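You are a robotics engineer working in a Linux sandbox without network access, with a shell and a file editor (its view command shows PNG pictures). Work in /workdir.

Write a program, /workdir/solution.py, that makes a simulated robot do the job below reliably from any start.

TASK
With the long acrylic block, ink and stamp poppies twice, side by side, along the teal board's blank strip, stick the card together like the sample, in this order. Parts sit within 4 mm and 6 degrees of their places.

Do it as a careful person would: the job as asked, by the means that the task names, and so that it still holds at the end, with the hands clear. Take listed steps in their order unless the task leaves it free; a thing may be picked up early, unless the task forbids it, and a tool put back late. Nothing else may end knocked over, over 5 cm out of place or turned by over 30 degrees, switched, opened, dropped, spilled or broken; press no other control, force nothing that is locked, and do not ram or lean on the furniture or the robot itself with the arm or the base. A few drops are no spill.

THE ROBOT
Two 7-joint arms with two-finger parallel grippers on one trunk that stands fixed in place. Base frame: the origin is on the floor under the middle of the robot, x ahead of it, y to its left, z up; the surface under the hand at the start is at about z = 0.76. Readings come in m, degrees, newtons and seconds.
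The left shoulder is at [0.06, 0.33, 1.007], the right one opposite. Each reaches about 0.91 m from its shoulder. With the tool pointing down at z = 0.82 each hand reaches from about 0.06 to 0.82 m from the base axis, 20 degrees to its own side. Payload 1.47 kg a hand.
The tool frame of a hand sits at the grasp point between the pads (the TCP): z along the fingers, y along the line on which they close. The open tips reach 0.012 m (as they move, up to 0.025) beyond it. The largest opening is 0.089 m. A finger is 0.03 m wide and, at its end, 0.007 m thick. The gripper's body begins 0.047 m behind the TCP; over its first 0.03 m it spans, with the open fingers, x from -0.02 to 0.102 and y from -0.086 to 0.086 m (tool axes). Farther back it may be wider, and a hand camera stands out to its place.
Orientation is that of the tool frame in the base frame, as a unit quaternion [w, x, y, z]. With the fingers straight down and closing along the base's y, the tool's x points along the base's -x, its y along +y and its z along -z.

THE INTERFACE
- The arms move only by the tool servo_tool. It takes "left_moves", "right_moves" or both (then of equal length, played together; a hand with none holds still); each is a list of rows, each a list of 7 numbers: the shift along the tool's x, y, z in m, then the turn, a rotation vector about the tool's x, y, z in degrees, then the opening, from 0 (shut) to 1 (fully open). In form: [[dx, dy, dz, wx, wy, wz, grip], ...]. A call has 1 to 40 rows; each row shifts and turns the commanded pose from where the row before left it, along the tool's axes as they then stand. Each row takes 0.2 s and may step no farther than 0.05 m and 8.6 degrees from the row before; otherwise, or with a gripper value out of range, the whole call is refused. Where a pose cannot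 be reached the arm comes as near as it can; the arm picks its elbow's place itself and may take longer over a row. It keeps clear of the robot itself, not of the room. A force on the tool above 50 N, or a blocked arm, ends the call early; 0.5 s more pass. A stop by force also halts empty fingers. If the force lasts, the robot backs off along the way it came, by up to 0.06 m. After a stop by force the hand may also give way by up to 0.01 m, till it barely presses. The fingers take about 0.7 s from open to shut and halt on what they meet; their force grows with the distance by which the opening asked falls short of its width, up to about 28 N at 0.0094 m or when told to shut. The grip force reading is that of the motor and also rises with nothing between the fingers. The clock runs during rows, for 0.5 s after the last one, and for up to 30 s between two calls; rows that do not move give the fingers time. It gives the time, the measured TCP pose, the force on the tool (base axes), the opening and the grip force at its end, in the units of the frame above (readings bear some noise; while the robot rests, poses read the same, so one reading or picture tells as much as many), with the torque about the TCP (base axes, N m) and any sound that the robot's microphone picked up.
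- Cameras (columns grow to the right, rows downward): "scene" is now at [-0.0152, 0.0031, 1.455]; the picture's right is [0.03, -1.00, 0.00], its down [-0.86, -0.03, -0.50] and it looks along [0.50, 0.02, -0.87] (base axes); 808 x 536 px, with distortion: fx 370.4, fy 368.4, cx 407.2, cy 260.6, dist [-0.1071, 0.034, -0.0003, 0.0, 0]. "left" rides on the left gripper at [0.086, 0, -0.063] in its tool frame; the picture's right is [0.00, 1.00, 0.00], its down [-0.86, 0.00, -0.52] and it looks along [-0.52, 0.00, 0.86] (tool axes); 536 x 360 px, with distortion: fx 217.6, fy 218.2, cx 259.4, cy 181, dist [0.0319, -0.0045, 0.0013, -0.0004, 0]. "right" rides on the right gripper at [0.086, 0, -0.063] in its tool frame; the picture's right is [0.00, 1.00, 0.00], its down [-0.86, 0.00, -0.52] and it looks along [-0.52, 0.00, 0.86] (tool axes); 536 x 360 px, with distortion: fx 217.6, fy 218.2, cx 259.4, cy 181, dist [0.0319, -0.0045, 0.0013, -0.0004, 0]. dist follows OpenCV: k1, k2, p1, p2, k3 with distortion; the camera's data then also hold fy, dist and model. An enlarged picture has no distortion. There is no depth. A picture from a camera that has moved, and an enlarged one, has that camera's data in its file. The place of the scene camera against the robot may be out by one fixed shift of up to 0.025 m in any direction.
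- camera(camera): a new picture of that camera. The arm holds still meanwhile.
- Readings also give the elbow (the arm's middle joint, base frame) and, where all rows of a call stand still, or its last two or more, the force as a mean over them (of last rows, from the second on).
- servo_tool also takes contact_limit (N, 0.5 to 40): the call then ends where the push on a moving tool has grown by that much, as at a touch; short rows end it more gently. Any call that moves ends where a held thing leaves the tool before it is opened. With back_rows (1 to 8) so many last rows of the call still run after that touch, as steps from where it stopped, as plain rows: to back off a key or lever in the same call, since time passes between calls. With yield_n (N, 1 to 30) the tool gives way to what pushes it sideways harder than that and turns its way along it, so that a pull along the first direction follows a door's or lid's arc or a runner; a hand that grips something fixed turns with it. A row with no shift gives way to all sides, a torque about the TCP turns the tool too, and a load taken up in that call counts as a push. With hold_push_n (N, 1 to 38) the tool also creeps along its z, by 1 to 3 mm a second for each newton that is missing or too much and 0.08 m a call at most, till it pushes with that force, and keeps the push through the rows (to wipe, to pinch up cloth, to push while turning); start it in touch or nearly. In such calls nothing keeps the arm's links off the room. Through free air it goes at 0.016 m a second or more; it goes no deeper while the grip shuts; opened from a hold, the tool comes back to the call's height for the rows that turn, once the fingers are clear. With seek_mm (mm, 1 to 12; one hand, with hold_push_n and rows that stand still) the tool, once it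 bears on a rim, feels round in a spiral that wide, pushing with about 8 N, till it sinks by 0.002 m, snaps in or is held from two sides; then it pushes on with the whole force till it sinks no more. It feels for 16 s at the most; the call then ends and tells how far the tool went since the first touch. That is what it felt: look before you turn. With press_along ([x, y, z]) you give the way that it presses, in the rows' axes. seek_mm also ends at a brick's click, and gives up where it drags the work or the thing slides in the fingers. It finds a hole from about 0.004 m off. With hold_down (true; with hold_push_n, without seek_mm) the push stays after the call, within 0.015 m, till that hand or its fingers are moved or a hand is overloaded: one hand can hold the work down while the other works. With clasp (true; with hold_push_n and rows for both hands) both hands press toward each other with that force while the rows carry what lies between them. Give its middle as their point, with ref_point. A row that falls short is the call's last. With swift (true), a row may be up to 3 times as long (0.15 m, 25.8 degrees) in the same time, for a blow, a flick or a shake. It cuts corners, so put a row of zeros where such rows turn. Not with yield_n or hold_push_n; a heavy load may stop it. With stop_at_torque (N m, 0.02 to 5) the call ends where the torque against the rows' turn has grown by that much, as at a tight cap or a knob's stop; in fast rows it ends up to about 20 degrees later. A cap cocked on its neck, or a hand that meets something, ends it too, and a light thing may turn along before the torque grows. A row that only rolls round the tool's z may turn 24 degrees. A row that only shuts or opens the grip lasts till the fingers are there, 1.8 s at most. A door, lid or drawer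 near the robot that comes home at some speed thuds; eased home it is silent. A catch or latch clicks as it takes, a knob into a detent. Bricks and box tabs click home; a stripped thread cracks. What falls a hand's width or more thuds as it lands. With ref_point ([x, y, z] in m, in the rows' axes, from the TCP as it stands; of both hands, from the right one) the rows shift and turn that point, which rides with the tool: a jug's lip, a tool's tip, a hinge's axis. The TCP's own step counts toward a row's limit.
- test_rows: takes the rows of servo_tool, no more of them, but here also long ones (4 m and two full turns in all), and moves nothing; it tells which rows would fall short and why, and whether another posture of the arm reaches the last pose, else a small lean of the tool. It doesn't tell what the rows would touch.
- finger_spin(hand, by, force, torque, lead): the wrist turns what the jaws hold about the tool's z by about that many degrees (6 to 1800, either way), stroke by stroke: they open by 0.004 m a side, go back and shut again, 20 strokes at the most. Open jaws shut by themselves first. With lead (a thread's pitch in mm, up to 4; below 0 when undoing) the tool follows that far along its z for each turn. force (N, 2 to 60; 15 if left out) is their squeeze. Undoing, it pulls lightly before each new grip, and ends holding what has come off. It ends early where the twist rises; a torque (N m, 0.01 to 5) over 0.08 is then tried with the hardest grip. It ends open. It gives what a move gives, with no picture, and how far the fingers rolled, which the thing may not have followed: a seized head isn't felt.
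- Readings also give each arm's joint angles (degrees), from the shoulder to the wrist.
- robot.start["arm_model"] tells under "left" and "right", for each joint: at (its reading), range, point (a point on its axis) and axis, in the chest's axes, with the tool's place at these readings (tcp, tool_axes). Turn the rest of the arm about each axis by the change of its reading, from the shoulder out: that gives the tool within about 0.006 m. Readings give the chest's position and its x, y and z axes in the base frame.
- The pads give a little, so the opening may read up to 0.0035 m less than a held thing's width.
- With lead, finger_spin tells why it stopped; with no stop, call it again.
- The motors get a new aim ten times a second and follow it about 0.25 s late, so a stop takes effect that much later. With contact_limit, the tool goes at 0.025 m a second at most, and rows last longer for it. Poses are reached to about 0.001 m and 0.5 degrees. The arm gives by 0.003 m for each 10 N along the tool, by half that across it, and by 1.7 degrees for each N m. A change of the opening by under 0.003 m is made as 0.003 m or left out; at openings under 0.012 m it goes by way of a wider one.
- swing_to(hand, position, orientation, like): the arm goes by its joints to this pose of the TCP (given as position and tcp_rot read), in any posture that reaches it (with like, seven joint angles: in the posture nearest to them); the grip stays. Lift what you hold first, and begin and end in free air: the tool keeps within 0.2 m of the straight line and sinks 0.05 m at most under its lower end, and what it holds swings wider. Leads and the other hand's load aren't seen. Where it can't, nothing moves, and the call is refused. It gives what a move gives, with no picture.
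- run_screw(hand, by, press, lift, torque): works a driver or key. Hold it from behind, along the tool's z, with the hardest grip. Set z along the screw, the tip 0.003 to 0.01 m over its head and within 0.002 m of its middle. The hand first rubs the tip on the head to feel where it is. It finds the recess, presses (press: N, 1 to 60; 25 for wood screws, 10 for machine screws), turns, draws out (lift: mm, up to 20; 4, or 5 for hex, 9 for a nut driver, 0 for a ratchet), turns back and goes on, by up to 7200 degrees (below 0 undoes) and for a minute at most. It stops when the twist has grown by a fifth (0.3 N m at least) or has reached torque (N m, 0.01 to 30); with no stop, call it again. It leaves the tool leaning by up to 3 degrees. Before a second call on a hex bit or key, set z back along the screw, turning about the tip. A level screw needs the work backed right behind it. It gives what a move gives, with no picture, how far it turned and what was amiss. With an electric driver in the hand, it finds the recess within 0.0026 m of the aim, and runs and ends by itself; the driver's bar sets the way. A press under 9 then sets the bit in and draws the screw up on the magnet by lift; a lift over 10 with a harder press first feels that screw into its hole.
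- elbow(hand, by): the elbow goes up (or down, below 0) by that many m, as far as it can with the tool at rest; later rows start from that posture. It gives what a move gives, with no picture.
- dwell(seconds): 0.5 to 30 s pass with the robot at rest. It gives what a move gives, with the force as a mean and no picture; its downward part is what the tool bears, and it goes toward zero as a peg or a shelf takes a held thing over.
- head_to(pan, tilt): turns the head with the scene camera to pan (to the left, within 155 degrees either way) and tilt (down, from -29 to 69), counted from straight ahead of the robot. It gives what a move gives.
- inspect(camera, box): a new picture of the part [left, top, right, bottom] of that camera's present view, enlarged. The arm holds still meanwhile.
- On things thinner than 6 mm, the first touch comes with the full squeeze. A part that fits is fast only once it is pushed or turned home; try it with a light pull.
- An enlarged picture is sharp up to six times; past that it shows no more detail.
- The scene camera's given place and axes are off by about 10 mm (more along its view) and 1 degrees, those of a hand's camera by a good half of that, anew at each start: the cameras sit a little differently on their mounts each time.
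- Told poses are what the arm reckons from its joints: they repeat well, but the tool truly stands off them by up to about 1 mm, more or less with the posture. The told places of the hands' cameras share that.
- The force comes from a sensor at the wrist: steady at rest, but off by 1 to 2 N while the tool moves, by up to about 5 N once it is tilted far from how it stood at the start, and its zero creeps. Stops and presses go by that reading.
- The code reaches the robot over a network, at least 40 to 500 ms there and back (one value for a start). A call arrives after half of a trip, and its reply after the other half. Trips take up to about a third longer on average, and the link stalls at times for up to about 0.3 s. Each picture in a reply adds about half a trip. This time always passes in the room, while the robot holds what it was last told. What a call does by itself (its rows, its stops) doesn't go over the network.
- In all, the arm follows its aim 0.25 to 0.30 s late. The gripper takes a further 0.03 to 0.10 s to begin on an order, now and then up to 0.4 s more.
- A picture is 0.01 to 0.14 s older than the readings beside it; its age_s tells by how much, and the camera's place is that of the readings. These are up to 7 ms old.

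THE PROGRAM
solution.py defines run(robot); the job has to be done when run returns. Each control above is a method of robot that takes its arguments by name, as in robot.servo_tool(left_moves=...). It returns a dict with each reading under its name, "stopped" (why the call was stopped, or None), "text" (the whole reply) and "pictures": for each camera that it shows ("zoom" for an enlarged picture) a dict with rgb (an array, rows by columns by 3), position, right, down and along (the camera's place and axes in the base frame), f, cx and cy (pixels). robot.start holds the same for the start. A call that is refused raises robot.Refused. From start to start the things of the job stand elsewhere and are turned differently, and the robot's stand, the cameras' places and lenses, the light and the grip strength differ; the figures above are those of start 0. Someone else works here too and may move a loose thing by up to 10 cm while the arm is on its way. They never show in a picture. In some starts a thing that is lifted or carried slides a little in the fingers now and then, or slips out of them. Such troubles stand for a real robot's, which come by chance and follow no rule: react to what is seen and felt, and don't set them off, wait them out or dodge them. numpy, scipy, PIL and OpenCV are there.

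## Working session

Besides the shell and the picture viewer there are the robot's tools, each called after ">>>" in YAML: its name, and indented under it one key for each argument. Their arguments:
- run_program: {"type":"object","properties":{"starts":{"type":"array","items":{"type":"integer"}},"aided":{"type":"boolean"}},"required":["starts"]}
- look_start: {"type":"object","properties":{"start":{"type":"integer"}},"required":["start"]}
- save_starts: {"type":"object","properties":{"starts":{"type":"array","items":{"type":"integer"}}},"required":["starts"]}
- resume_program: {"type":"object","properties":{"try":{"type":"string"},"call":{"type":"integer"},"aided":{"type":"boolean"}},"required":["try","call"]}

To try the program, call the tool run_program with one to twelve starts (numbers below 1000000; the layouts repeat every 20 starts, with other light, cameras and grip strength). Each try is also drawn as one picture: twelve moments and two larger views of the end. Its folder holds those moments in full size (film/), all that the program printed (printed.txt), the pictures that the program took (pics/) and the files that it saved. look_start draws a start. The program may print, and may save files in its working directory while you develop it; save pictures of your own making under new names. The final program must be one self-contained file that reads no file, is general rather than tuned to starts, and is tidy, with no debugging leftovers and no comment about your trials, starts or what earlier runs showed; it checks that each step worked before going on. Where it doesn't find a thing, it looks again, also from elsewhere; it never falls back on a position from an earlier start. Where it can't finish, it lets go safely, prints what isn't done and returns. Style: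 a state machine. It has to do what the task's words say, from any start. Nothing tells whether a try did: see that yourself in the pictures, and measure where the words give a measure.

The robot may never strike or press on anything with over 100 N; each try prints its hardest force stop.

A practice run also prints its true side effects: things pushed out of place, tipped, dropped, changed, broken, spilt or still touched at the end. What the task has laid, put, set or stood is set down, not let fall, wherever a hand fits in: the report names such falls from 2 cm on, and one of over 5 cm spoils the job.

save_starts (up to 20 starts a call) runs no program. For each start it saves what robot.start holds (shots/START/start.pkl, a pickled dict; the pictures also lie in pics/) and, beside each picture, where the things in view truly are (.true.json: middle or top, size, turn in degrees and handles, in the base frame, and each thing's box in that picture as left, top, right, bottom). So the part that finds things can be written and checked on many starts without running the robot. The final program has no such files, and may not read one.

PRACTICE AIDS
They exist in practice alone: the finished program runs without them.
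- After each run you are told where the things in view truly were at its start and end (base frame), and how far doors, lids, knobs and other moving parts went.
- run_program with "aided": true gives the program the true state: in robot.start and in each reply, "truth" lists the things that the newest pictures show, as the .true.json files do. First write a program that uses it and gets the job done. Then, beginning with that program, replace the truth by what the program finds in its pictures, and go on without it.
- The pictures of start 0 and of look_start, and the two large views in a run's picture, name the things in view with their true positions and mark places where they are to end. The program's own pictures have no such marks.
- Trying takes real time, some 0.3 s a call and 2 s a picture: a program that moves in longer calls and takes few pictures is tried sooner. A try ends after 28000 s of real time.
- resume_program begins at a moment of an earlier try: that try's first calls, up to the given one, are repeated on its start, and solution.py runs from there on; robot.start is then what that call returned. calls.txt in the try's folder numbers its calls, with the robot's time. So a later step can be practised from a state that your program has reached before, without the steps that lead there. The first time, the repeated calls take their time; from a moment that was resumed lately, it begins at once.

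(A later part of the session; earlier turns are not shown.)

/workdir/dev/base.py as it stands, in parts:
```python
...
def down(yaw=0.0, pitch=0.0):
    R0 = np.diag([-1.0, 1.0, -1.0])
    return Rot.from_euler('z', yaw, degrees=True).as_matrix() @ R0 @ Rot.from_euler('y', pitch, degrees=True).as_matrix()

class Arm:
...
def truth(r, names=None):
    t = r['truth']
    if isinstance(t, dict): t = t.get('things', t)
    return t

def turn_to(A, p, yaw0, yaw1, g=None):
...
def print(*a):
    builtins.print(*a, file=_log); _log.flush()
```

View /tmp/a.png

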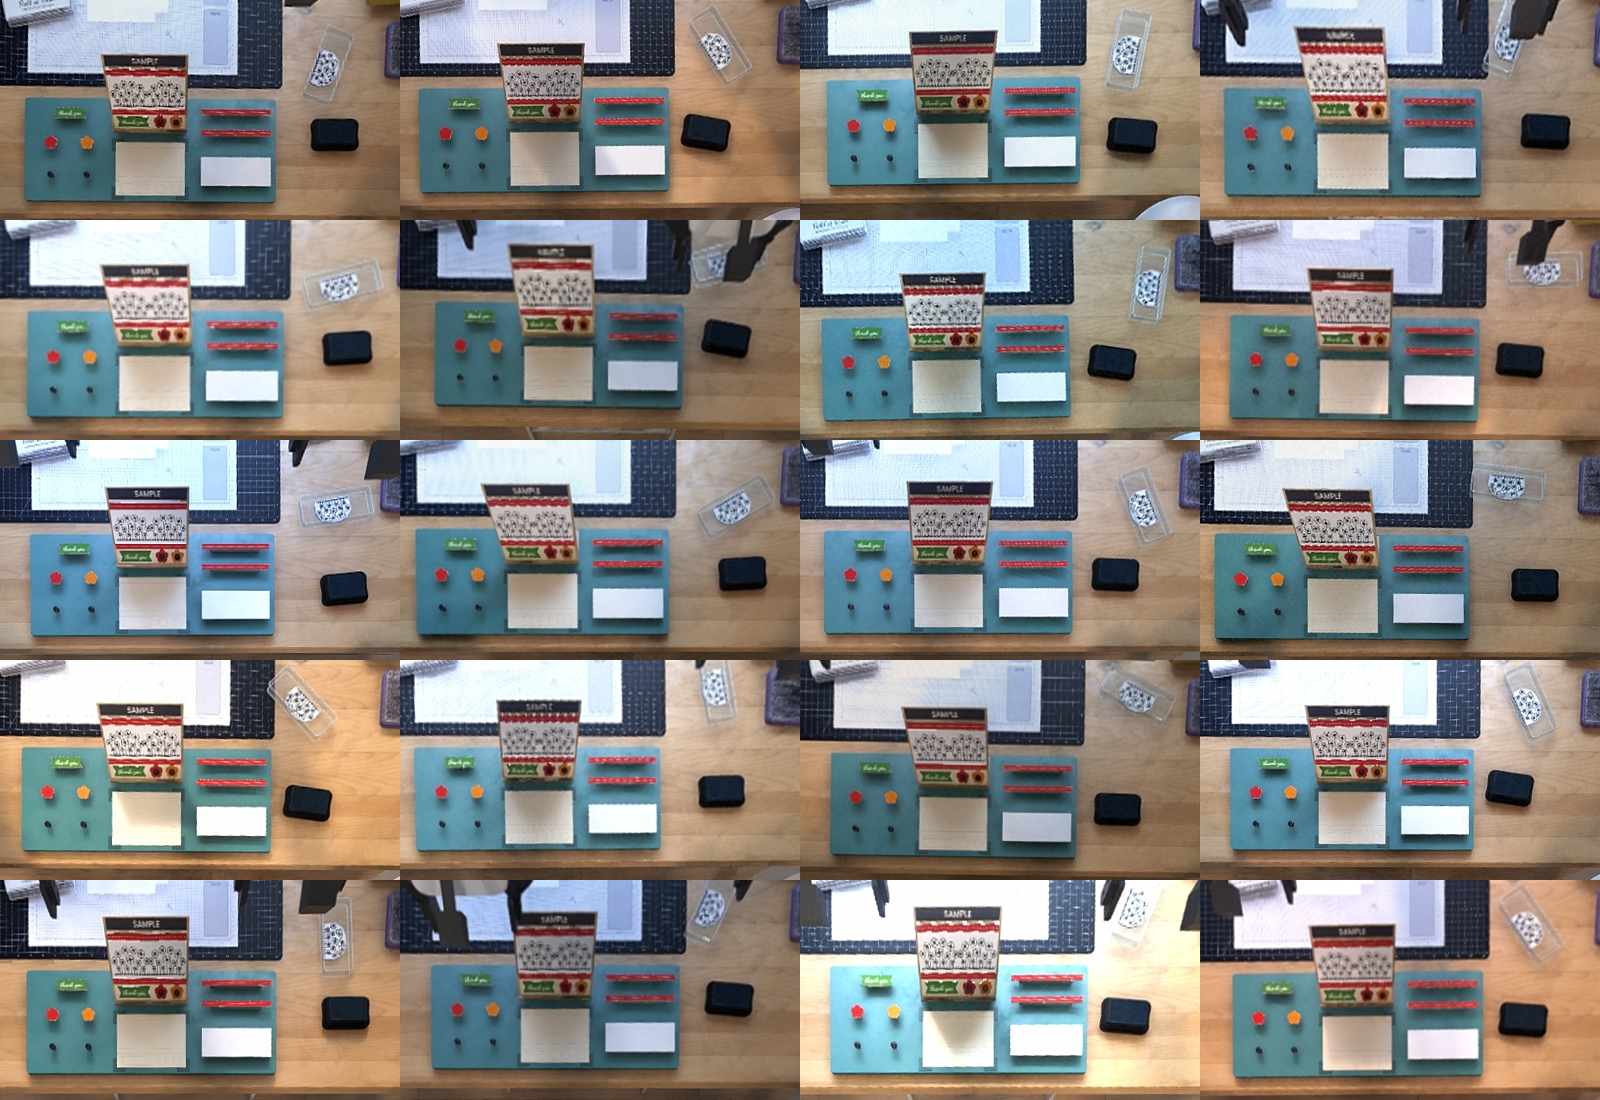

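```bash
cd /workdir; cat dev/base.py > solution.py; cat >> solution.py <<'EOF'

DATA = {}
def quat(R):
    q = Rot.from_matrix(R).as_quat(); return [float(q[3]), float(q[0]), float(q[1]), float(q[2])]

def run(robot):
    L, R = Arm(robot, 'left'), Arm(robot, 'right')
    T = {}
    def note(r):
        for t in truth(r): T[t['name']] = t
    def shot(A, tag):
        r = robot.camera(camera=A.side); note(r)
        DATA[tag] = dict(pic=r['pictures'][A.side], p=r[A.side + '_position'], q=r[A.side + '_tcp_rot'], gap=r[A.side + '_finger_gap'], truth=r['truth'], j=r[A.side + '_joint angles'])
        print(tag, np.round((np.array(r[A.side + '_position']) - A.p) * 1000, 1), r[A.side + '_joint angles'])
    note(robot.start)
    for A, s in ((L, 1), (R, -1)):
        A.go([*A.p[:2], max(A.p[2], 1.08)])
        p = np.array([0.35, 0.50 * s, 1.08])
        r = robot.swing_to(hand=A.side, position=list(p), orientation=quat(down(90 * s)), like=[-30, -30, 0, 115, 0, 90, -120])
        print(r['clock'], r['stopped'], r[A.side + '_joint angles'], r[A.side + '_position'])
        A.p, A.R, A.yaw = p, down(90 * s), 90 * s
    r = robot.camera(camera='scene'); note(r); DATA['scene'] = dict(pic=r['pictures']['scene'], truth=r['truth'])
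    c = np.array(T['blank strip']['centre'][:2]) + [0.008, 0.172]; DATA['c'] = c
    def go(A, xy, z, yaw, g=None):
        r = turn_to(A, [*xy, z], A.yaw, yaw, g); A.yaw = yaw
        if r['stopped']: print('STOP', r['stopped'])
    for A, s in ((L, 1), (R, -1)):
        n = A.side[0]
        go(A, c, 1.0, 90 * s)
        for k, y in enumerate((170, 10, 90)):
            go(A, c + [-0.01, 0], 0.935, y * s); shot(A, f'{n}cal{k}')
        go(A, c + [-0.01, 0], 0.85, 90 * s); shot(A, f'{n}cal3')
        if s == 1:
            go(A, c + [-0.016, 0.198], 0.83, 90, 0.45); shot(A, 'cen')
            go(A, c + [-0.016, 0.198], 0.812, 90, 0.45); shot(A, 'cenlow')
            go(A, c + [0.048, 0.198], 0.83, 90, 0.6); shot(A, 'red')
            go(A, c + [0.048, 0.126], 0.83, 90, 0.6); shot(A, 'ora')
            go(A, c + [0.048, 0.185], 0.83, 90, 0.6)
            go(A, c + [0.108, 0.185], 0.83, 90, 0.6); shot(A, 'ban')
            go(A, c + [0.108, 0.185], 0.95, 90); go(A, [0.35, 0.5], 1.08, 90)
        else:
            go(A, c + [-0.008, -0.172], 0.84, -90); shot(A, 'strip')
            go(A, c + [0.070, -0.172], 0.83, -90, 0.45); shot(A, 'bor')
            go(A, c + [0.070, -0.25], 0.90, -90, 1.0)
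            pad = np.array(T['black ink pad']['centre'][:2])
            go(A, pad + [0, 0.02], 0.85, -90); shot(A, 'pad')
            b = T['long acrylic block']
            g = (b['yaw'] + 150 + 180) % 360 - 150 - 180
            go(A, b['centre'][:2], 0.90, -90); shot(A, 'blockhi')
            b = T['long acrylic block']
            g = (b['yaw'] + 240) % 180 - 240
            go(A, b['centre'][:2], 0.87, g); go(A, b['centre'][:2], 0.83, g); shot(A, 'block')
    pickle.dump(DATA, open('data.pkl', 'wb'))
EOF
```

```text
(no output)
```

>>> run_program:
  starts: [22,23,28,29,31,32,37,38]
  aided: true

```text
start 22: the program crashed; ended at 15 s after 8 calls; force stops 0; side effects: none; picture: runs/008_start22/film.png
truly, at the start (base frame, m): long acrylic block middle [0.487, -0.389, 0.772], turned -11.0 degrees; blank strip middle [0.287, -0.212, 0.78], turned -90.0 degrees; red dotted border middle [0.365, -0.212, 0.78], turned -90.0 degrees; red dotted border middle [0.407, -0.212, 0.78], turned -90.0 degrees; green banner middle [0.403, 0.12, 0.78], turned -90.0 degrees; red paper poppy middle [0.343, 0.158, 0.78], turned -90.0 degrees; orange paper poppy middle [0.343, 0.086, 0.78], turned -90.0 degrees; black poppy centre middle [0.279, 0.158, 0.781], turned -90.0 degrees; black poppy centre middle [0.279, 0.086, 0.781], turned -90.0 degrees; sample card easel middle [0.404, -0.04, 0.831], turned -90.0 degrees; black ink pad middle [0.324, -0.401, 0.769], turned -6.0 degrees; teal layout board middle [0.335, -0.04, 0.769], turned -90.0 degrees; cream card base middle [0.295, -0.04, 0.772], turned -90.0 degrees; poppy field cling stamp middle [0.488, -0.389, 0.762], turned 169.0 degrees; grid paper middle [0.636, -0.002, 0.763], its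 own corners [[0.497, 0.214, 0.763], [0.496, -0.218, 0.763], [0.775, -0.219, 0.763], [0.776, 0.213, 0.763]], 100% lying open; dragonfly cling stamp middle [0.646, 0.148, 0.767], turned -79.0 degrees
truly, at the end (base frame, m): long acrylic block middle [0.487, -0.389, 0.772], turned -11.0 degrees; blank strip middle [0.287, -0.212, 0.78], turned -90.0 degrees; red dotted border middle [0.365, -0.212, 0.78], turned -90.0 degrees; red dotted border middle [0.407, -0.212, 0.78], turned -90.0 degrees; green banner middle [0.403, 0.12, 0.78], turned -90.0 degrees; red paper poppy middle [0.343, 0.158, 0.78], turned -90.0 degrees; orange paper poppy middle [0.343, 0.086, 0.78], turned -90.0 degrees; black poppy centre middle [0.279, 0.158, 0.781], turned -90.0 degrees; black poppy centre middle [0.279, 0.086, 0.781], turned -90.0 degrees; cream card base middle [0.295, -0.04, 0.772], turned -90.0 degrees; sample card easel middle [0.404, -0.04, 0.831], turned -90.0 degrees; teal layout board middle [0.335, -0.04, 0.769], turned -90.0 degrees; stamp cleaner spray trigger middle [0.498, -0.72, 0.94], turned to -0.0 degrees (shut 0.0, open 20.0); black ink pad middle [0.324, -0.401, 0.769], turned -6.0 degrees; poppy field cling stamp middle [0.488, -0.389, 0.762], turned 169.0 degrees; stamp cleaner spray middle [0.525, -0.735, 0.872], turned -30.0 degrees
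truly, parts that move: stamp cleaner spray trigger turns from 0 (shut) to 20 (open) degrees: -0 at the start, -0 to -0 on the way, -0 at the end; plate of the stamping platform turns from 0 (shut) to 108 (open) degrees: -0.2 at the start, -0.2 to -0.2 on the way, -0.2 at the end
Traceback (most recent call last):
  File "solution.py", line 117, in run
    go(A, c + [-0.01, 0], 0.935, y * s); shot(A, f'{n}cal{k}')
                                         ~~~~^^^^^^^^^^^^^^^^^
  File "solution.py", line 99, in shot
    DATA[tag] = dict(pic=r['pictures'][A.side], p=r[A.side + '_position'], q=r[A.side + '_tcp_rot'], gap=r[A.side + '_finger_gap'], truth=r['truth'], j=r[A.side + '_joint angles'])
                                                  ~^^^^^^^^^^^^^^^^^^^^^^
KeyError: 'left_position'

start 23: the program crashed; ended at 13 s after 8 calls; force stops 0; side effects: none; picture: runs/008_start23/film.png
truly, at the start (base frame, m): long acrylic block middle [0.694, -0.15, 0.772], turned -21.0 degrees; blank strip middle [0.437, -0.012, 0.78], turned -90.0 degrees; red dotted border middle [0.515, -0.012, 0.78], turned -90.0 degrees; red dotted border middle [0.557, -0.012, 0.78], turned -90.0 degrees; green banner middle [0.553, 0.32, 0.78], turned -90.0 degrees; red paper poppy middle [0.493, 0.358, 0.78], turned -90.0 degrees; orange paper poppy middle [0.493, 0.286, 0.78], turned -90.0 degrees; black poppy centre middle [0.429, 0.358, 0.781], turned -90.0 degrees; black poppy centre middle [0.429, 0.286, 0.781], turned -90.0 degrees; black ink pad middle [0.511, -0.225, 0.769], turned -3.0 degrees; sample card easel middle [0.554, 0.16, 0.831], turned -90.0 degrees; teal layout board middle [0.485, 0.16, 0.769], turned -90.0 degrees; cream card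 base middle [0.445, 0.16, 0.772], turned -90.0 degrees; poppy field cling stamp middle [0.694, -0.15, 0.762], turned 159.0 degrees
truly, at the end (base frame, m): long acrylic block middle [0.694, -0.15, 0.772], turned -21.0 degrees; blank strip middle [0.437, -0.012, 0.78], turned -90.0 degrees; red dotted border middle [0.515, -0.012, 0.78], turned -90.0 degrees; red dotted border middle [0.557, -0.012, 0.78], turned -90.0 degrees; green banner middle [0.553, 0.32, 0.78], turned -90.0 degrees; red paper poppy middle [0.493, 0.358, 0.78], turned -90.0 degrees; orange paper poppy middle [0.493, 0.286, 0.78], turned -90.0 degrees; black poppy centre middle [0.429, 0.358, 0.781], turned -90.0 degrees; black poppy centre middle [0.429, 0.286, 0.781], turned -90.0 degrees; cream card base middle [0.445, 0.16, 0.772], turned -90.0 degrees; sample card easel middle [0.554, 0.16, 0.831], turned -90.0 degrees; teal layout board middle [0.485, 0.16, 0.769], turned -90.0 degrees; stamp cleaner spray trigger middle [0.648, -0.52, 0.94], turned to -0.0 degrees (shut 0.0, open 20.0); grid paper middle [0.786, 0.198, 0.763], its own corners [[0.647, 0.414, 0.763], [0.646, -0.018, 0.763], [0.925, -0.019, 0.763], [0.926, 0.413, 0.763]], 100% lying open; white card strip middle [0.802, 0.195, 0.765], its own corners [[0.775, 0.266, 0.766], [0.772, 0.126, 0.765], [0.829, 0.125, 0.765], [0.833, 0.264, 0.766]], 100% lying open; stamp cleaner spray middle [0.675, -0.535, 0.872], turned -30.0 degrees
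truly, parts that move: stamp cleaner spray trigger turns from 0 (shut) to 20 (open) degrees: -0 at the start, -0 to -0 on the way, -0 at the end
Traceback (most recent call last):
  File "solution.py", line 117, in run
    go(A, c + [-0.01, 0], 0.935, y * s); shot(A, f'{n}cal{k}')
                                         ~~~~^^^^^^^^^^^^^^^^^
  File "solution.py", line 99, in shot
    DATA[tag] = dict(pic=r['pictures'][A.side], p=r[A.side + '_position'], q=r[A.side + '_tcp_rot'], gap=r[A.side + '_finger_gap'], truth=r['truth'], j=r[A.side + '_joint angles'])
                                                  ~^^^^^^^^^^^^^^^^^^^^^^
KeyError: 'left_position'

start 28: the program crashed; ended at 12 s after 8 calls; force stops 0; side effects: none; picture: runs/008_start28/film.png
truly, at the start (base frame, m): long acrylic block middle [0.544, -0.323, 0.772], turned 99.0 degrees; blank strip middle [0.337, -0.112, 0.78], turned -90.0 degrees; red dotted border middle [0.415, -0.112, 0.78], turned -90.0 degrees; red dotted border middle [0.457, -0.112, 0.78], turned -90.0 degrees; green banner middle [0.453, 0.22, 0.78], turned -90.0 degrees; red paper poppy middle [0.393, 0.258, 0.78], turned -90.0 degrees; orange paper poppy middle [0.393, 0.186, 0.78], turned -90.0 degrees; black poppy centre middle [0.329, 0.258, 0.781], turned -90.0 degrees; black poppy centre middle [0.329, 0.186, 0.781], turned -90.0 degrees; sample card easel middle [0.454, 0.06, 0.831], turned -90.0 degrees; cream card base middle [0.345, 0.06, 0.772], turned -90.0 degrees; teal layout board middle [0.385, 0.06, 0.769], turned -90.0 degrees; black ink pad middle [0.378, -0.344, 0.769], turned 5.0 degrees; grid paper middle [0.686, 0.098, 0.763], its own corners [[0.547, 0.314, 0.763],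 [0.546, -0.118, 0.763], [0.825, -0.119, 0.763], [0.826, 0.313, 0.763]], 100% lying open; folded white card base middle [0.704, 0.122, 0.764], its own corners [[0.653, 0.192, 0.765], [0.653, 0.052, 0.765], [0.653, 0.052, 0.764], [0.653, 0.192, 0.764]], 52% lying open; white card strip middle [0.702, 0.095, 0.765], its own corners [[0.675, 0.166, 0.766], [0.672, 0.026, 0.765], [0.729, 0.025, 0.765], [0.732, 0.165, 0.766]], 100% lying open
truly, at the end (base frame, m): long acrylic block middle [0.544, -0.323, 0.772], turned 99.0 degrees; blank strip middle [0.337, -0.112, 0.78], turned -90.0 degrees; red dotted border middle [0.415, -0.112, 0.78], turned -90.0 degrees; red dotted border middle [0.457, -0.112, 0.78], turned -90.0 degrees; green banner middle [0.453, 0.22, 0.78], turned -90.0 degrees; red paper poppy middle [0.393, 0.258, 0.78], turned -90.0 degrees; orange paper poppy middle [0.393, 0.186, 0.78], turned -90.0 degrees; black poppy centre middle [0.329, 0.258, 0.781], turned -90.0 degrees; black poppy centre middle [0.329, 0.186, 0.781], turned -90.0 degrees; cream card base middle [0.345, 0.06, 0.772], turned -90.0 degrees; sample card easel middle [0.454, 0.06, 0.831], turned -90.0 degrees; teal layout board middle [0.385, 0.06, 0.769], turned -90.0 degrees; stamp cleaner spray trigger middle [0.548, -0.62, 0.94], turned to -0.0 degrees (shut 0.0, open 20.0); black ink pad middle [0.378, -0.344, 0.769], turned 5.0 degrees; stamp cleaner spray middle [0.575, -0.635, 0.872], turned -30.0 degrees; grid paper middle [0.686, 0.098, 0.763], its own corners [[0.547, 0.314, 0.763], [0.546, -0.118, 0.763], [0.825, -0.119, 0.763], [0.826, 0.313, 0.763]], 100% lying open
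truly, parts that move: plate of the stamping platform turns from 0 (shut) to 108 (open) degrees: -0.2 at the start, -0.2 to -0.2 on the way, -0.2 at the end; stamp cleaner spray trigger turns from 0 (shut) to 20 (open) degrees: -0 at the start, -0 to -0 on the way, -0 at the end
Traceback (most recent call last):
  File "solution.py", line 117, in run
    go(A, c + [-0.01, 0], 0.935, y * s); shot(A, f'{n}cal{k}')
                                         ~~~~^^^^^^^^^^^^^^^^^
  File "solution.py", line 99, in shot
    DATA[tag] = dict(pic=r['pictures'][A.side], p=r[A.side + '_position'], q=r[A.side + '_tcp_rot'], gap=r[A.side + '_finger_gap'], truth=r['truth'], j=r[A.side + '_joint angles'])
                                                  ~^^^^^^^^^^^^^^^^^^^^^^
KeyError: 'left_position'

start 29: the program crashed; ended at 13 s after 8 calls; force stops 0; side effects: none; picture: runs/008_start29/film.png
truly, at the start (base frame, m): long acrylic block middle [0.483, -0.228, 0.772], turned 119.0 degrees; blank strip middle [0.287, -0.012, 0.78], turned -90.0 degrees; red dotted border middle [0.365, -0.012, 0.78], turned -90.0 degrees; red dotted border middle [0.407, -0.012, 0.78], turned -90.0 degrees; green banner middle [0.403, 0.32, 0.78], turned -90.0 degrees; red paper poppy middle [0.343, 0.358, 0.78], turned -90.0 degrees; orange paper poppy middle [0.343, 0.286, 0.78], turned -90.0 degrees; black poppy centre middle [0.279, 0.358, 0.781], turned -90.0 degrees; black poppy centre middle [0.279, 0.286, 0.781], turned -90.0 degrees; sample card easel middle [0.404, 0.16, 0.831], turned -90.0 degrees; cream card base middle [0.295, 0.16, 0.772], turned -90.0 degrees; teal layout board middle [0.335, 0.16, 0.769], turned -90.0 degrees; black ink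 pad middle [0.354, -0.246, 0.769], turned 3.0 degrees; poppy field cling stamp middle [0.484, -0.228, 0.762], turned -61.0 degrees; grid paper middle [0.636, 0.198, 0.763], its own corners [[0.497, 0.414, 0.763], [0.496, -0.018, 0.763], [0.775, -0.019, 0.763], [0.776, 0.413, 0.763]], 100% lying open; dragonfly cling stamp middle [0.646, 0.348, 0.767], turned -79.0 degrees
truly, at the end (base frame, m): long acrylic block middle [0.483, -0.228, 0.772], turned 119.0 degrees; blank strip middle [0.287, -0.012, 0.78], turned -90.0 degrees; red dotted border middle [0.365, -0.012, 0.78], turned -90.0 degrees; red dotted border middle [0.407, -0.012, 0.78], turned -90.0 degrees; green banner middle [0.403, 0.32, 0.78], turned -90.0 degrees; red paper poppy middle [0.343, 0.358, 0.78], turned -90.0 degrees; orange paper poppy middle [0.343, 0.286, 0.78], turned -90.0 degrees; black poppy centre middle [0.279, 0.358, 0.781], turned -90.0 degrees; black poppy centre middle [0.279, 0.286, 0.781], turned -90.0 degrees; cream card base middle [0.295, 0.16, 0.772], turned -90.0 degrees; sample card easel middle [0.404, 0.16, 0.831], turned -90.0 degrees; teal layout board middle [0.335, 0.16, 0.769], turned -90.0 degrees; stamp cleaner spray trigger middle [0.498, -0.52, 0.94], turned to -0.0 degrees (shut 0.0, open 20.0); stamp cleaner spray middle [0.525, -0.535, 0.872], turned -30.0 degrees; stamp scrub pad middle [0.545, -0.4, 0.767], turned -93.0 degrees; grid paper middle [0.636, 0.198, 0.763], its own corners [[0.497, 0.414, 0.763], [0.496, -0.018, 0.763], [0.775, -0.019, 0.763], [0.776, 0.413, 0.763]], 100% lying open
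truly, parts that move: plate of the stamping platform turns from 0 (shut) to 108 (open) degrees: -0.2 at the start, -0.2 to -0.2 on the way, -0.2 at the end; stamp cleaner spray trigger turns from 0 (shut) to 20 (open) degrees: -0 at the start, -0 to -0 on the way, -0 at the end
Traceback (most recent call last):
  File "solution.py", line 117, in run
    go(A, c + [-0.01, 0], 0.935, y * s); shot(A, f'{n}cal{k}')
                                         ~~~~^^^^^^^^^^^^^^^^^
  File "solution.py", line 99, in shot
    DATA[tag] = dict(pic=r['pictures'][A.side], p=r[A.side + '_position'], q=r[A.side + '_tcp_rot'], gap=r[A.side + '_finger_gap'], truth=r['truth'], j=r[A.side + '_joint angles'])
                                                  ~^^^^^^^^^^^^^^^^^^^^^^
KeyError: 'left_position'

start 31: the program crashed; ended at 13 s after 8 calls; force stops 0; side effects: none; picture: runs/008_start31/film.png
truly, at the start (base frame, m): long acrylic block middle [0.545, -0.175, 0.772], turned 84.0 degrees; blank strip middle [0.287, -0.012, 0.78], turned -90.0 degrees; red dotted border middle [0.365, -0.012, 0.78], turned -90.0 degrees; red dotted border middle [0.407, -0.012, 0.78], turned -90.0 degrees; green banner middle [0.403, 0.32, 0.78], turned -90.0 degrees; red paper poppy middle [0.343, 0.358, 0.78], turned -90.0 degrees; orange paper poppy middle [0.343, 0.286, 0.78], turned -90.0 degrees; black poppy centre middle [0.279, 0.358, 0.781], turned -90.0 degrees; black poppy centre middle [0.279, 0.286, 0.781], turned -90.0 degrees; sample card easel middle [0.404, 0.16, 0.831], turned -90.0 degrees; poppy field cling stamp middle [0.545, -0.174, 0.762], turned -96.0 degrees; black ink pad middle [0.343, -0.232, 0.769], turned -1.0 degrees; cream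 card base middle [0.295, 0.16, 0.772], turned -90.0 degrees; teal layout board middle [0.335, 0.16, 0.769], turned -90.0 degrees; black ink pad lid middle [0.718, -0.216, 0.766], turned -83.0 degrees; grid paper middle [0.63, 0.203, 0.763], its own corners [[0.492, 0.419, 0.763], [0.489, -0.012, 0.763], [0.769, -0.014, 0.763], [0.771, 0.418, 0.763]], 100% lying open
truly, at the end (base frame, m): long acrylic block middle [0.545, -0.175, 0.772], turned 84.0 degrees; blank strip middle [0.287, -0.012, 0.78], turned -90.0 degrees; red dotted border middle [0.365, -0.012, 0.78], turned -90.0 degrees; red dotted border middle [0.407, -0.012, 0.78], turned -90.0 degrees; green banner middle [0.403, 0.32, 0.78], turned -90.0 degrees; red paper poppy middle [0.343, 0.358, 0.78], turned -90.0 degrees; orange paper poppy middle [0.343, 0.286, 0.78], turned -90.0 degrees; black poppy centre middle [0.279, 0.358, 0.781], turned -90.0 degrees; black poppy centre middle [0.279, 0.286, 0.781], turned -90.0 degrees; cream card base middle [0.295, 0.16, 0.772], turned -90.0 degrees; sample card easel middle [0.404, 0.16, 0.831], turned -90.0 degrees; teal layout board middle [0.335, 0.16, 0.769], turned -90.0 degrees; stamp cleaner spray trigger middle [0.498, -0.52, 0.94], turned to -0.0 degrees (shut 0.0, open 20.0); stamp cleaner spray middle [0.525, -0.535, 0.872], turned -30.0 degrees; stamp scrub pad middle [0.545, -0.4, 0.767], turned -93.0 degrees; grid paper middle [0.63, 0.203, 0.763], its own corners [[0.492, 0.419, 0.763], [0.489, -0.012, 0.763], [0.769, -0.014, 0.763], [0.771, 0.418, 0.763]], 100% lying open
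truly, parts that move: plate of the stamping platform turns from 0 (shut) to 108 (open) degrees: -0.2 at the start, -0.2 to -0.2 on the way, -0.2 at the end; stamp cleaner spray trigger turns from 0 (shut) to 20 (open) degrees: -0 at the start, -0 to -0 on the way, -0 at the end
Traceback (most recent call last):
  File "solution.py", line 117, in run
    go(A, c + [-0.01, 0], 0.935, y * s); shot(A, f'{n}cal{k}')
                                         ~~~~^^^^^^^^^^^^^^^^^
  File "solution.py", line 99, in shot
    DATA[tag] = dict(pic=r['pictures'][A.side], p=r[A.side + '_position'], q=r[A.side + '_tcp_rot'], gap=r[A.side + '_finger_gap'], truth=r['truth'], j=r[A.side + '_joint angles'])
                                                  ~^^^^^^^^^^^^^^^^^^^^^^
KeyError: 'left_position'

start 32: the program crashed; ended at 13 s after 8 calls; force stops 0; side effects: none; picture: runs/008_start32/film.png
truly, at the start (base frame, m): long acrylic block middle [0.533, -0.257, 0.772], turned 44.0 degrees; blank strip middle [0.287, -0.112, 0.78], turned -90.0 degrees; red dotted border middle [0.365, -0.112, 0.78], turned -90.0 degrees; red dotted border middle [0.407, -0.112, 0.78], turned -90.0 degrees; green banner middle [0.403, 0.22, 0.78], turned -90.0 degrees; red paper poppy middle [0.343, 0.258, 0.78], turned -90.0 degrees; orange paper poppy middle [0.343, 0.186, 0.78], turned -90.0 degrees; black poppy centre middle [0.279, 0.258, 0.781], turned -90.0 degrees; black poppy centre middle [0.279, 0.186, 0.781], turned -90.0 degrees; sample card easel middle [0.404, 0.06, 0.831], turned -90.0 degrees; black ink pad middle [0.332, -0.272, 0.769], turned -8.0 degrees; teal layout board middle [0.335, 0.06, 0.769], turned -90.0 degrees; cream card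 base middle [0.295, 0.06, 0.772], turned -90.0 degrees; dragonfly cling stamp middle [0.645, 0.255, 0.767], turned -79.0 degrees; poppy field cling stamp middle [0.533, -0.257, 0.762], turned -136.0 degrees; poppy stamp case lid middle [0.697, 0.307, 0.777], turned to -0.0 degrees (shut 0.0, open 184.0)
truly, at the end (base frame, m): long acrylic block middle [0.533, -0.257, 0.772], turned 44.0 degrees; blank strip middle [0.287, -0.112, 0.78], turned -90.0 degrees; red dotted border middle [0.365, -0.112, 0.78], turned -90.0 degrees; red dotted border middle [0.407, -0.112, 0.78], turned -90.0 degrees; green banner middle [0.403, 0.22, 0.78], turned -90.0 degrees; red paper poppy middle [0.343, 0.258, 0.78], turned -90.0 degrees; orange paper poppy middle [0.343, 0.186, 0.78], turned -90.0 degrees; black poppy centre middle [0.279, 0.258, 0.781], turned -90.0 degrees; black poppy centre middle [0.279, 0.186, 0.781], turned -90.0 degrees; cream card base middle [0.295, 0.06, 0.772], turned -90.0 degrees; sample card easel middle [0.404, 0.06, 0.831], turned -90.0 degrees; teal layout board middle [0.335, 0.06, 0.769], turned -90.0 degrees; stamp cleaner spray trigger middle [0.498, -0.62, 0.94], turned to -0.0 degrees (shut 0.0, open 20.0); stamp cleaner spray middle [0.525, -0.635, 0.872], turned -30.0 degrees; stamp scrub pad middle [0.545, -0.5, 0.767], turned -93.0 degrees; black ink pad middle [0.332, -0.272, 0.769], turned -8.0 degrees
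truly, parts that move: poppy stamp case lid turns from 0 (shut) to 184 (open) degrees: -0 at the start, -0 to -0 on the way, -0 at the end; plate of the stamping platform turns from 0 (shut) to 108 (open) degrees: -0.2 at the start, -0.2 to -0.2 on the way, -0.2 at the end; stamp cleaner spray trigger turns from 0 (shut) to 20 (open) degrees: -0 at the start, -0 to -0 on the way, -0 at the end
Traceback (most recent call last):
  File "solution.py", line 117, in run
    go(A, c + [-0.01, 0], 0.935, y * s); shot(A, f'{n}cal{k}')
                                         ~~~~^^^^^^^^^^^^^^^^^
  File "solution.py", line 99, in shot
    DATA[tag] = dict(pic=r['pictures'][A.side], p=r[A.side + '_position'], q=r[A.side + '_tcp_rot'], gap=r[A.side + '_finger_gap'], truth=r['truth'], j=r[A.side + '_joint angles'])
                                                  ~^^^^^^^^^^^^^^^^^^^^^^
KeyError: 'left_position'

start 37: the program crashed; ended at 14 s after 8 calls; force stops 0; side effects: none; picture: runs/008_start37/film.png
truly, at the start (base frame, m): long acrylic block middle [0.658, -0.31, 0.772], turned 156.0 degrees; blank strip middle [0.387, -0.162, 0.78], turned -90.0 degrees; red dotted border middle [0.465, -0.162, 0.78], turned -90.0 degrees; red dotted border middle [0.507, -0.162, 0.78], turned -90.0 degrees; green banner middle [0.503, 0.17, 0.78], turned -90.0 degrees; red paper poppy middle [0.443, 0.208, 0.78], turned -90.0 degrees; orange paper poppy middle [0.443, 0.136, 0.78], turned -90.0 degrees; black poppy centre middle [0.379, 0.208, 0.781], turned -90.0 degrees; black poppy centre middle [0.379, 0.136, 0.781], turned -90.0 degrees; black ink pad middle [0.474, -0.349, 0.769], turned -5.0 degrees; sample card easel middle [0.504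, 0.01, 0.831], turned -90.0 degrees; cream card base middle [0.395, 0.01, 0.772], turned -90.0 degrees; teal layout board middle [0.435, 0.01, 0.769], turned -90.0 degrees; poppy field cling stamp middle [0.658, -0.31, 0.762], turned -24.0 degrees; stamp cleaner spray trigger middle [0.598, -0.67, 0.94], turned to -0.0 degrees (shut 0.0, open 20.0); stamp scrub pad middle [0.645, -0.55, 0.767], turned -93.0 degrees
truly, at the end (base frame, m): long acrylic block middle [0.658, -0.31, 0.772], turned 156.0 degrees; blank strip middle [0.387, -0.162, 0.78], turned -90.0 degrees; red dotted border middle [0.465, -0.162, 0.78], turned -90.0 degrees; red dotted border middle [0.507, -0.162, 0.78], turned -90.0 degrees; green banner middle [0.503, 0.17, 0.78], turned -90.0 degrees; red paper poppy middle [0.443, 0.208, 0.78], turned -90.0 degrees; orange paper poppy middle [0.443, 0.136, 0.78], turned -90.0 degrees; black poppy centre middle [0.379, 0.208, 0.781], turned -90.0 degrees; black poppy centre middle [0.379, 0.136, 0.781], turned -90.0 degrees; cream card base middle [0.395, 0.01, 0.772], turned -90.0 degrees; sample card easel middle [0.504, 0.01, 0.831], turned -90.0 degrees; teal layout board middle [0.435, 0.01, 0.769], turned -90.0 degrees; stamp cleaner spray trigger middle [0.598, -0.67, 0.94], turned to -0.0 degrees (shut 0.0, open 20.0); black ink pad middle [0.474, -0.349, 0.769], turned -5.0 degrees; grid paper middle [0.736, 0.048, 0.763], its own corners [[0.597, 0.264, 0.763], [0.596, -0.168, 0.763], [0.875, -0.169, 0.763], [0.876, 0.263, 0.763]], 100% lying open; stamp cleaner spray middle [0.625, -0.685, 0.872], turned -30.0 degrees
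truly, parts that move: stamp cleaner spray trigger turns from 0 (shut) to 20 (open) degrees: -0 at the start, -0 to -0 on the way, -0 at the end
Traceback (most recent call last):
  File "solution.py", line 117, in run
    go(A, c + [-0.01, 0], 0.935, y * s); shot(A, f'{n}cal{k}')
                                         ~~~~^^^^^^^^^^^^^^^^^
  File "solution.py", line 99, in shot
    DATA[tag] = dict(pic=r['pictures'][A.side], p=r[A.side + '_position'], q=r[A.side + '_tcp_rot'], gap=r[A.side + '_finger_gap'], truth=r['truth'], j=r[A.side + '_joint angles'])
                                                  ~^^^^^^^^^^^^^^^^^^^^^^
KeyError: 'left_position'

start 38: the program crashed; ended at 15 s after 8 calls; force stops 0; side effects: none; picture: runs/008_start38/film.png
truly, at the start (base frame, m): long acrylic block middle [0.704, -0.342, 0.772], turned 159.0 degrees; blank strip middle [0.437, -0.162, 0.78], turned -90.0 degrees; red dotted border middle [0.515, -0.162, 0.78], turned -90.0 degrees; red dotted border middle [0.557, -0.162, 0.78], turned -90.0 degrees; green banner middle [0.553, 0.17, 0.78], turned -90.0 degrees; red paper poppy middle [0.493, 0.208, 0.78], turned -90.0 degrees; orange paper poppy middle [0.493, 0.136, 0.78], turned -90.0 degrees; black poppy centre middle [0.429, 0.208, 0.781], turned -90.0 degrees; black poppy centre middle [0.429, 0.136, 0.781], turned -90.0 degrees; sample card easel middle [0.554, 0.01, 0.831], turned -90.0 degrees; cream card base middle [0.445, 0.01, 0.772], turned -90.0 degrees; teal layout board middle [0.485, 0.01, 0.769], turned -90.0 degrees; black ink pad middle [0.493, -0.322, 0.769], turned -5.0 degrees; poppy field cling stamp middle [0.704, -0.342, 0.762], turned -21.0 degrees
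truly, at the end (base frame, m): long acrylic block middle [0.704, -0.342, 0.772], turned 159.0 degrees; blank strip middle [0.437, -0.162, 0.78], turned -90.0 degrees; red dotted border middle [0.515, -0.162, 0.78], turned -90.0 degrees; red dotted border middle [0.557, -0.162, 0.78], turned -90.0 degrees; green banner middle [0.553, 0.17, 0.78], turned -90.0 degrees; red paper poppy middle [0.493, 0.208, 0.78], turned -90.0 degrees; orange paper poppy middle [0.493, 0.136, 0.78], turned -90.0 degrees; black poppy centre middle [0.429, 0.208, 0.781], turned -90.0 degrees; black poppy centre middle [0.429, 0.136, 0.781], turned -90.0 degrees; cream card base middle [0.445, 0.01, 0.772], turned -90.0 degrees; sample card easel middle [0.554, 0.01, 0.831], turned -90.0 degrees; teal layout board middle [0.485, 0.01, 0.769], turned -90.0 degrees; stamp cleaner spray trigger middle [0.648, -0.67, 0.94], turned to -0.0 degrees (shut 0.0, open 20.0); black ink pad middle [0.493, -0.322, 0.769], turned -5.0 degrees; grid paper middle [0.786, 0.048, 0.763], its own corners [[0.647, 0.264, 0.763], [0.646, -0.168, 0.763], [0.925, -0.169, 0.763], [0.926, 0.263, 0.763]], 100% lying open; stamp cleaner spray middle [0.675, -0.685, 0.872], turned -30.0 degrees
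truly, parts that move: stamp cleaner spray trigger turns from 0 (shut) to 20 (open) degrees: -0 at the start, -0 to -0 on the way, -0 at the end
Traceback (most recent call last):
  File "solution.py", line 117, in run
    go(A, c + [-0.01, 0], 0.935, y * s); shot(A, f'{n}cal{k}')
                                         ~~~~^^^^^^^^^^^^^^^^^
  File "solution.py", line 99, in shot
    DATA[tag] = dict(pic=r['pictures'][A.side], p=r[A.side + '_position'], q=r[A.side + '_tcp_rot'], gap=r[A.side + '_finger_gap'], truth=r['truth'], j=r[A.side + '_joint angles'])
                                                  ~^^^^^^^^^^^^^^^^^^^^^^
KeyError: 'left_position'
```

```bash
cd /workdir; python3 - <<'EOF'
s=open('solution.py').read()
s=s.replace("""        DATA[tag] = dict(pic=r['pictures'][A.side], p=r[A.side + '_position'], q=r[A.side + '_tcp_rot'], gap=r[A.side + '_finger_gap'], truth=r['truth'], j=r[A.side + '_joint angles'])
""","""        pic, tr, r = r['pictures'][A.side], r['truth'], A.last
        DATA[tag] = dict(pic=pic, p=r[A.side + '_position'], q=r[A.side + '_tcp_rot'], gap=r[A.side + '_finger_gap'], truth=tr, j=r[A.side + '_joint angles'])
""")
open('solution.py','w').write(s)
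EOF
cp solution.py dev/collect.py; cat runs/008_start22/log.txt runs/008_start29/log.txt
```

```text
3.4 None [-27.7, -27.7, -2.1, 124.6, -1.0, 83.0, -119.5] [0.3496, 0.5005, 1.0798]
7.4 None [-27.6, -27.7, -2.2, 124.5, -0.8, 83.1, -119.5] [0.3501, -0.5001, 1.0804]
3.9 None [-27.8, -27.6, -2.0, 124.5, -1.0, 83.1, -119.5] [0.35, 0.5001, 1.0797]
7.2 None [-27.8, -27.6, -1.9, 124.5, -1.1, 83.2, -119.2] [0.3498, -0.5001, 1.0802]
```

>>> run_program:
  starts: [29]
  aided: true

```text
start 29: the program ran to its end; ended at 61 s after 48 calls; force stops 0; side effects: none; picture: runs/009_start29/film.png
truly, at the start (base frame, m): long acrylic block middle [0.483, -0.228, 0.772], turned 119.0 degrees; blank strip middle [0.287, -0.012, 0.78], turned -90.0 degrees; red dotted border middle [0.365, -0.012, 0.78], turned -90.0 degrees; red dotted border middle [0.407, -0.012, 0.78], turned -90.0 degrees; green banner middle [0.403, 0.32, 0.78], turned -90.0 degrees; red paper poppy middle [0.343, 0.358, 0.78], turned -90.0 degrees; orange paper poppy middle [0.343, 0.286, 0.78], turned -90.0 degrees; black poppy centre middle [0.279, 0.358, 0.781], turned -90.0 degrees; black poppy centre middle [0.279, 0.286, 0.781], turned -90.0 degrees; sample card easel middle [0.404, 0.16, 0.831], turned -90.0 degrees; cream card base middle [0.295, 0.16, 0.772], turned -90.0 degrees; teal layout board middle [0.335, 0.16, 0.769], turned -90.0 degrees; black ink pad middle [0.354, -0.246, 0.769], turned 3.0 degrees; poppy field cling stamp middle [0.484, -0.228, 0.762], turned -61.0 degrees; grid paper middle [0.636, 0.198, 0.763], its own corners [[0.497, 0.414, 0.763], [0.496, -0.018, 0.763], [0.775, -0.019, 0.763], [0.776, 0.413, 0.763]], 100% lying open; dragonfly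 cling stamp middle [0.646, 0.348, 0.767], turned -79.0 degrees
truly, at the end (base frame, m): long acrylic block middle [0.483, -0.228, 0.772], turned 119.0 degrees; blank strip middle [0.287, -0.012, 0.78], turned -90.0 degrees; red dotted border middle [0.365, -0.012, 0.78], turned -90.0 degrees; red dotted border middle [0.407, -0.012, 0.78], turned -90.0 degrees; green banner middle [0.403, 0.32, 0.78], turned -90.0 degrees; red paper poppy middle [0.343, 0.358, 0.78], turned -90.0 degrees; orange paper poppy middle [0.343, 0.286, 0.78], turned -90.0 degrees; black poppy centre middle [0.279, 0.358, 0.781], turned -90.0 degrees; black poppy centre middle [0.279, 0.286, 0.781], turned -90.0 degrees; poppy field cling stamp middle [0.484, -0.228, 0.762], turned -61.0 degrees; black ink pad middle [0.354, -0.246, 0.769], turned 3.0 degrees; stamp scrub pad middle [0.545, -0.4, 0.767], turned -93.0 degrees; sponge middle [0.68, -0.33, 0.776]; black ink pad lid middle [0.727, -0.204, 0.766], turned -79.0 degrees; stamp cleaner spray trigger middle [0.498, -0.52, 0.94], turned to -0.0 degrees (shut 0.0, open 20.0); stamp cleaner spray middle [0.525, -0.535, 0.872], turned -30.0 degrees
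truly, parts that move: plate of the stamping platform turns from 0 (shut) to 108 (open) degrees: -0.2 at the start, -0.2 to -0.2 on the way, -0.2 at the end; stamp cleaner spray trigger turns from 0 (shut) to 20 (open) degrees: -0 at the start, -0 to -0 on the way, -0 at the end
```

```bash
cd /workdir; cat runs/009_start29/log.txt
```

```text
3.9 None [-27.5, -27.6, -2.2, 124.4, -1.2, 83.1, -119.3] [0.3501, 0.5002, 1.0799]
7.0 None [-27.5, -27.6, -2.3, 124.5, -1.1, 83.1, -119.3] [0.3499, -0.5008, 1.08]
lcal0 [ 0.5  0.2 -0.1] [-26.1, -61.4, 50.9, 150.6, 43.3, 81.9, -13.5]
lcal1 [ 0.2  0.  -0.4] [8.5, -40.6, 25.7, 153.9, 18.3, 65.0, -149.6]
lcal2 [ 0.6 -0.3  0.1] [-9.7, -48.6, 40.7, 152.6, 31.2, 71.0, -81.3]
lcal3 [-0.3 -0.1  0.6] [-10.8, -39.8, 51.4, 161.0, 38.6, 53.5, -82.3]
cen [-0.7 -0.4  0.3] [-27.3, -44.4, 26.6, 175.0, 24.7, 48.9, -114.5]
cenlow [-0.5  0.   0.3] [-27.0, -39.6, 27.8, 176.2, 25.8, 43.0, -114.4]
red [ 0.6 -0.9 -0.2] [-32.9, -25.4, 30.8, 163.6, 19.8, 40.4, -110.1]
ora [ 0.1 -0.6 -0.4] [-26.7, -27.4, 40.0, 163.0, 26.0, 41.7, -100.1]
ban [ 0.4 -0.6 -0.3] [-37.6, -12.1, 36.4, 152.9, 11.8, 37.6, -101.4]
rcal0 [ 0.8 -0.9  0.4] [-52.9, -45.3, 97.9, 100.8, 46.4, 76.9, 25.2]
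rcal1 [ 0.  -0.4 -0.4] [-66.0, -24.2, 123.5, 103.0, 22.1, 64.8, -119.9]
rcal2 [-0.1  0.3 -0.4] [-57.5, -32.8, 110.2, 102.0, 33.0, 69.1, -46.8]
rcal3 [ 1.4 -0.3  0.2] [-61.5, -38.9, 117.2, 107.4, 40.4, 59.7, -51.4]
strip [-0.3 -0.7  0.2] [-28.4, -22.1, 83.0, 142.1, 32.0, 45.3, -59.6]
bor [-0.1  0.1  0.2] [-62.5, -23.0, 107.5, 131.8, 31.3, 45.8, -67.0]
pad [ 0.3 -0.6 -0.1] [-27.2, -28.7, 48.9, 156.7, 29.6, 47.0, -93.4]
blockhi [ 0.6 -0.1  0.2] [-45.3, -3.0, 58.5, 130.3, 3.1, 51.3, -79.0]
block [ 0.1 -0.1 -0.2] [-40.6, 10.4, 54.3, 134.4, -13.2, 40.4, -95.6]
```

```bash
cd /workdir; sed -i 's/like=\[-30, -30, 0, 115, 0, 90, -120\]/like=[25, -45, -50, 125, -35, 90, -110]/' solution.py; cp solution.py dev/collect.py
```

```text
(no output)
```

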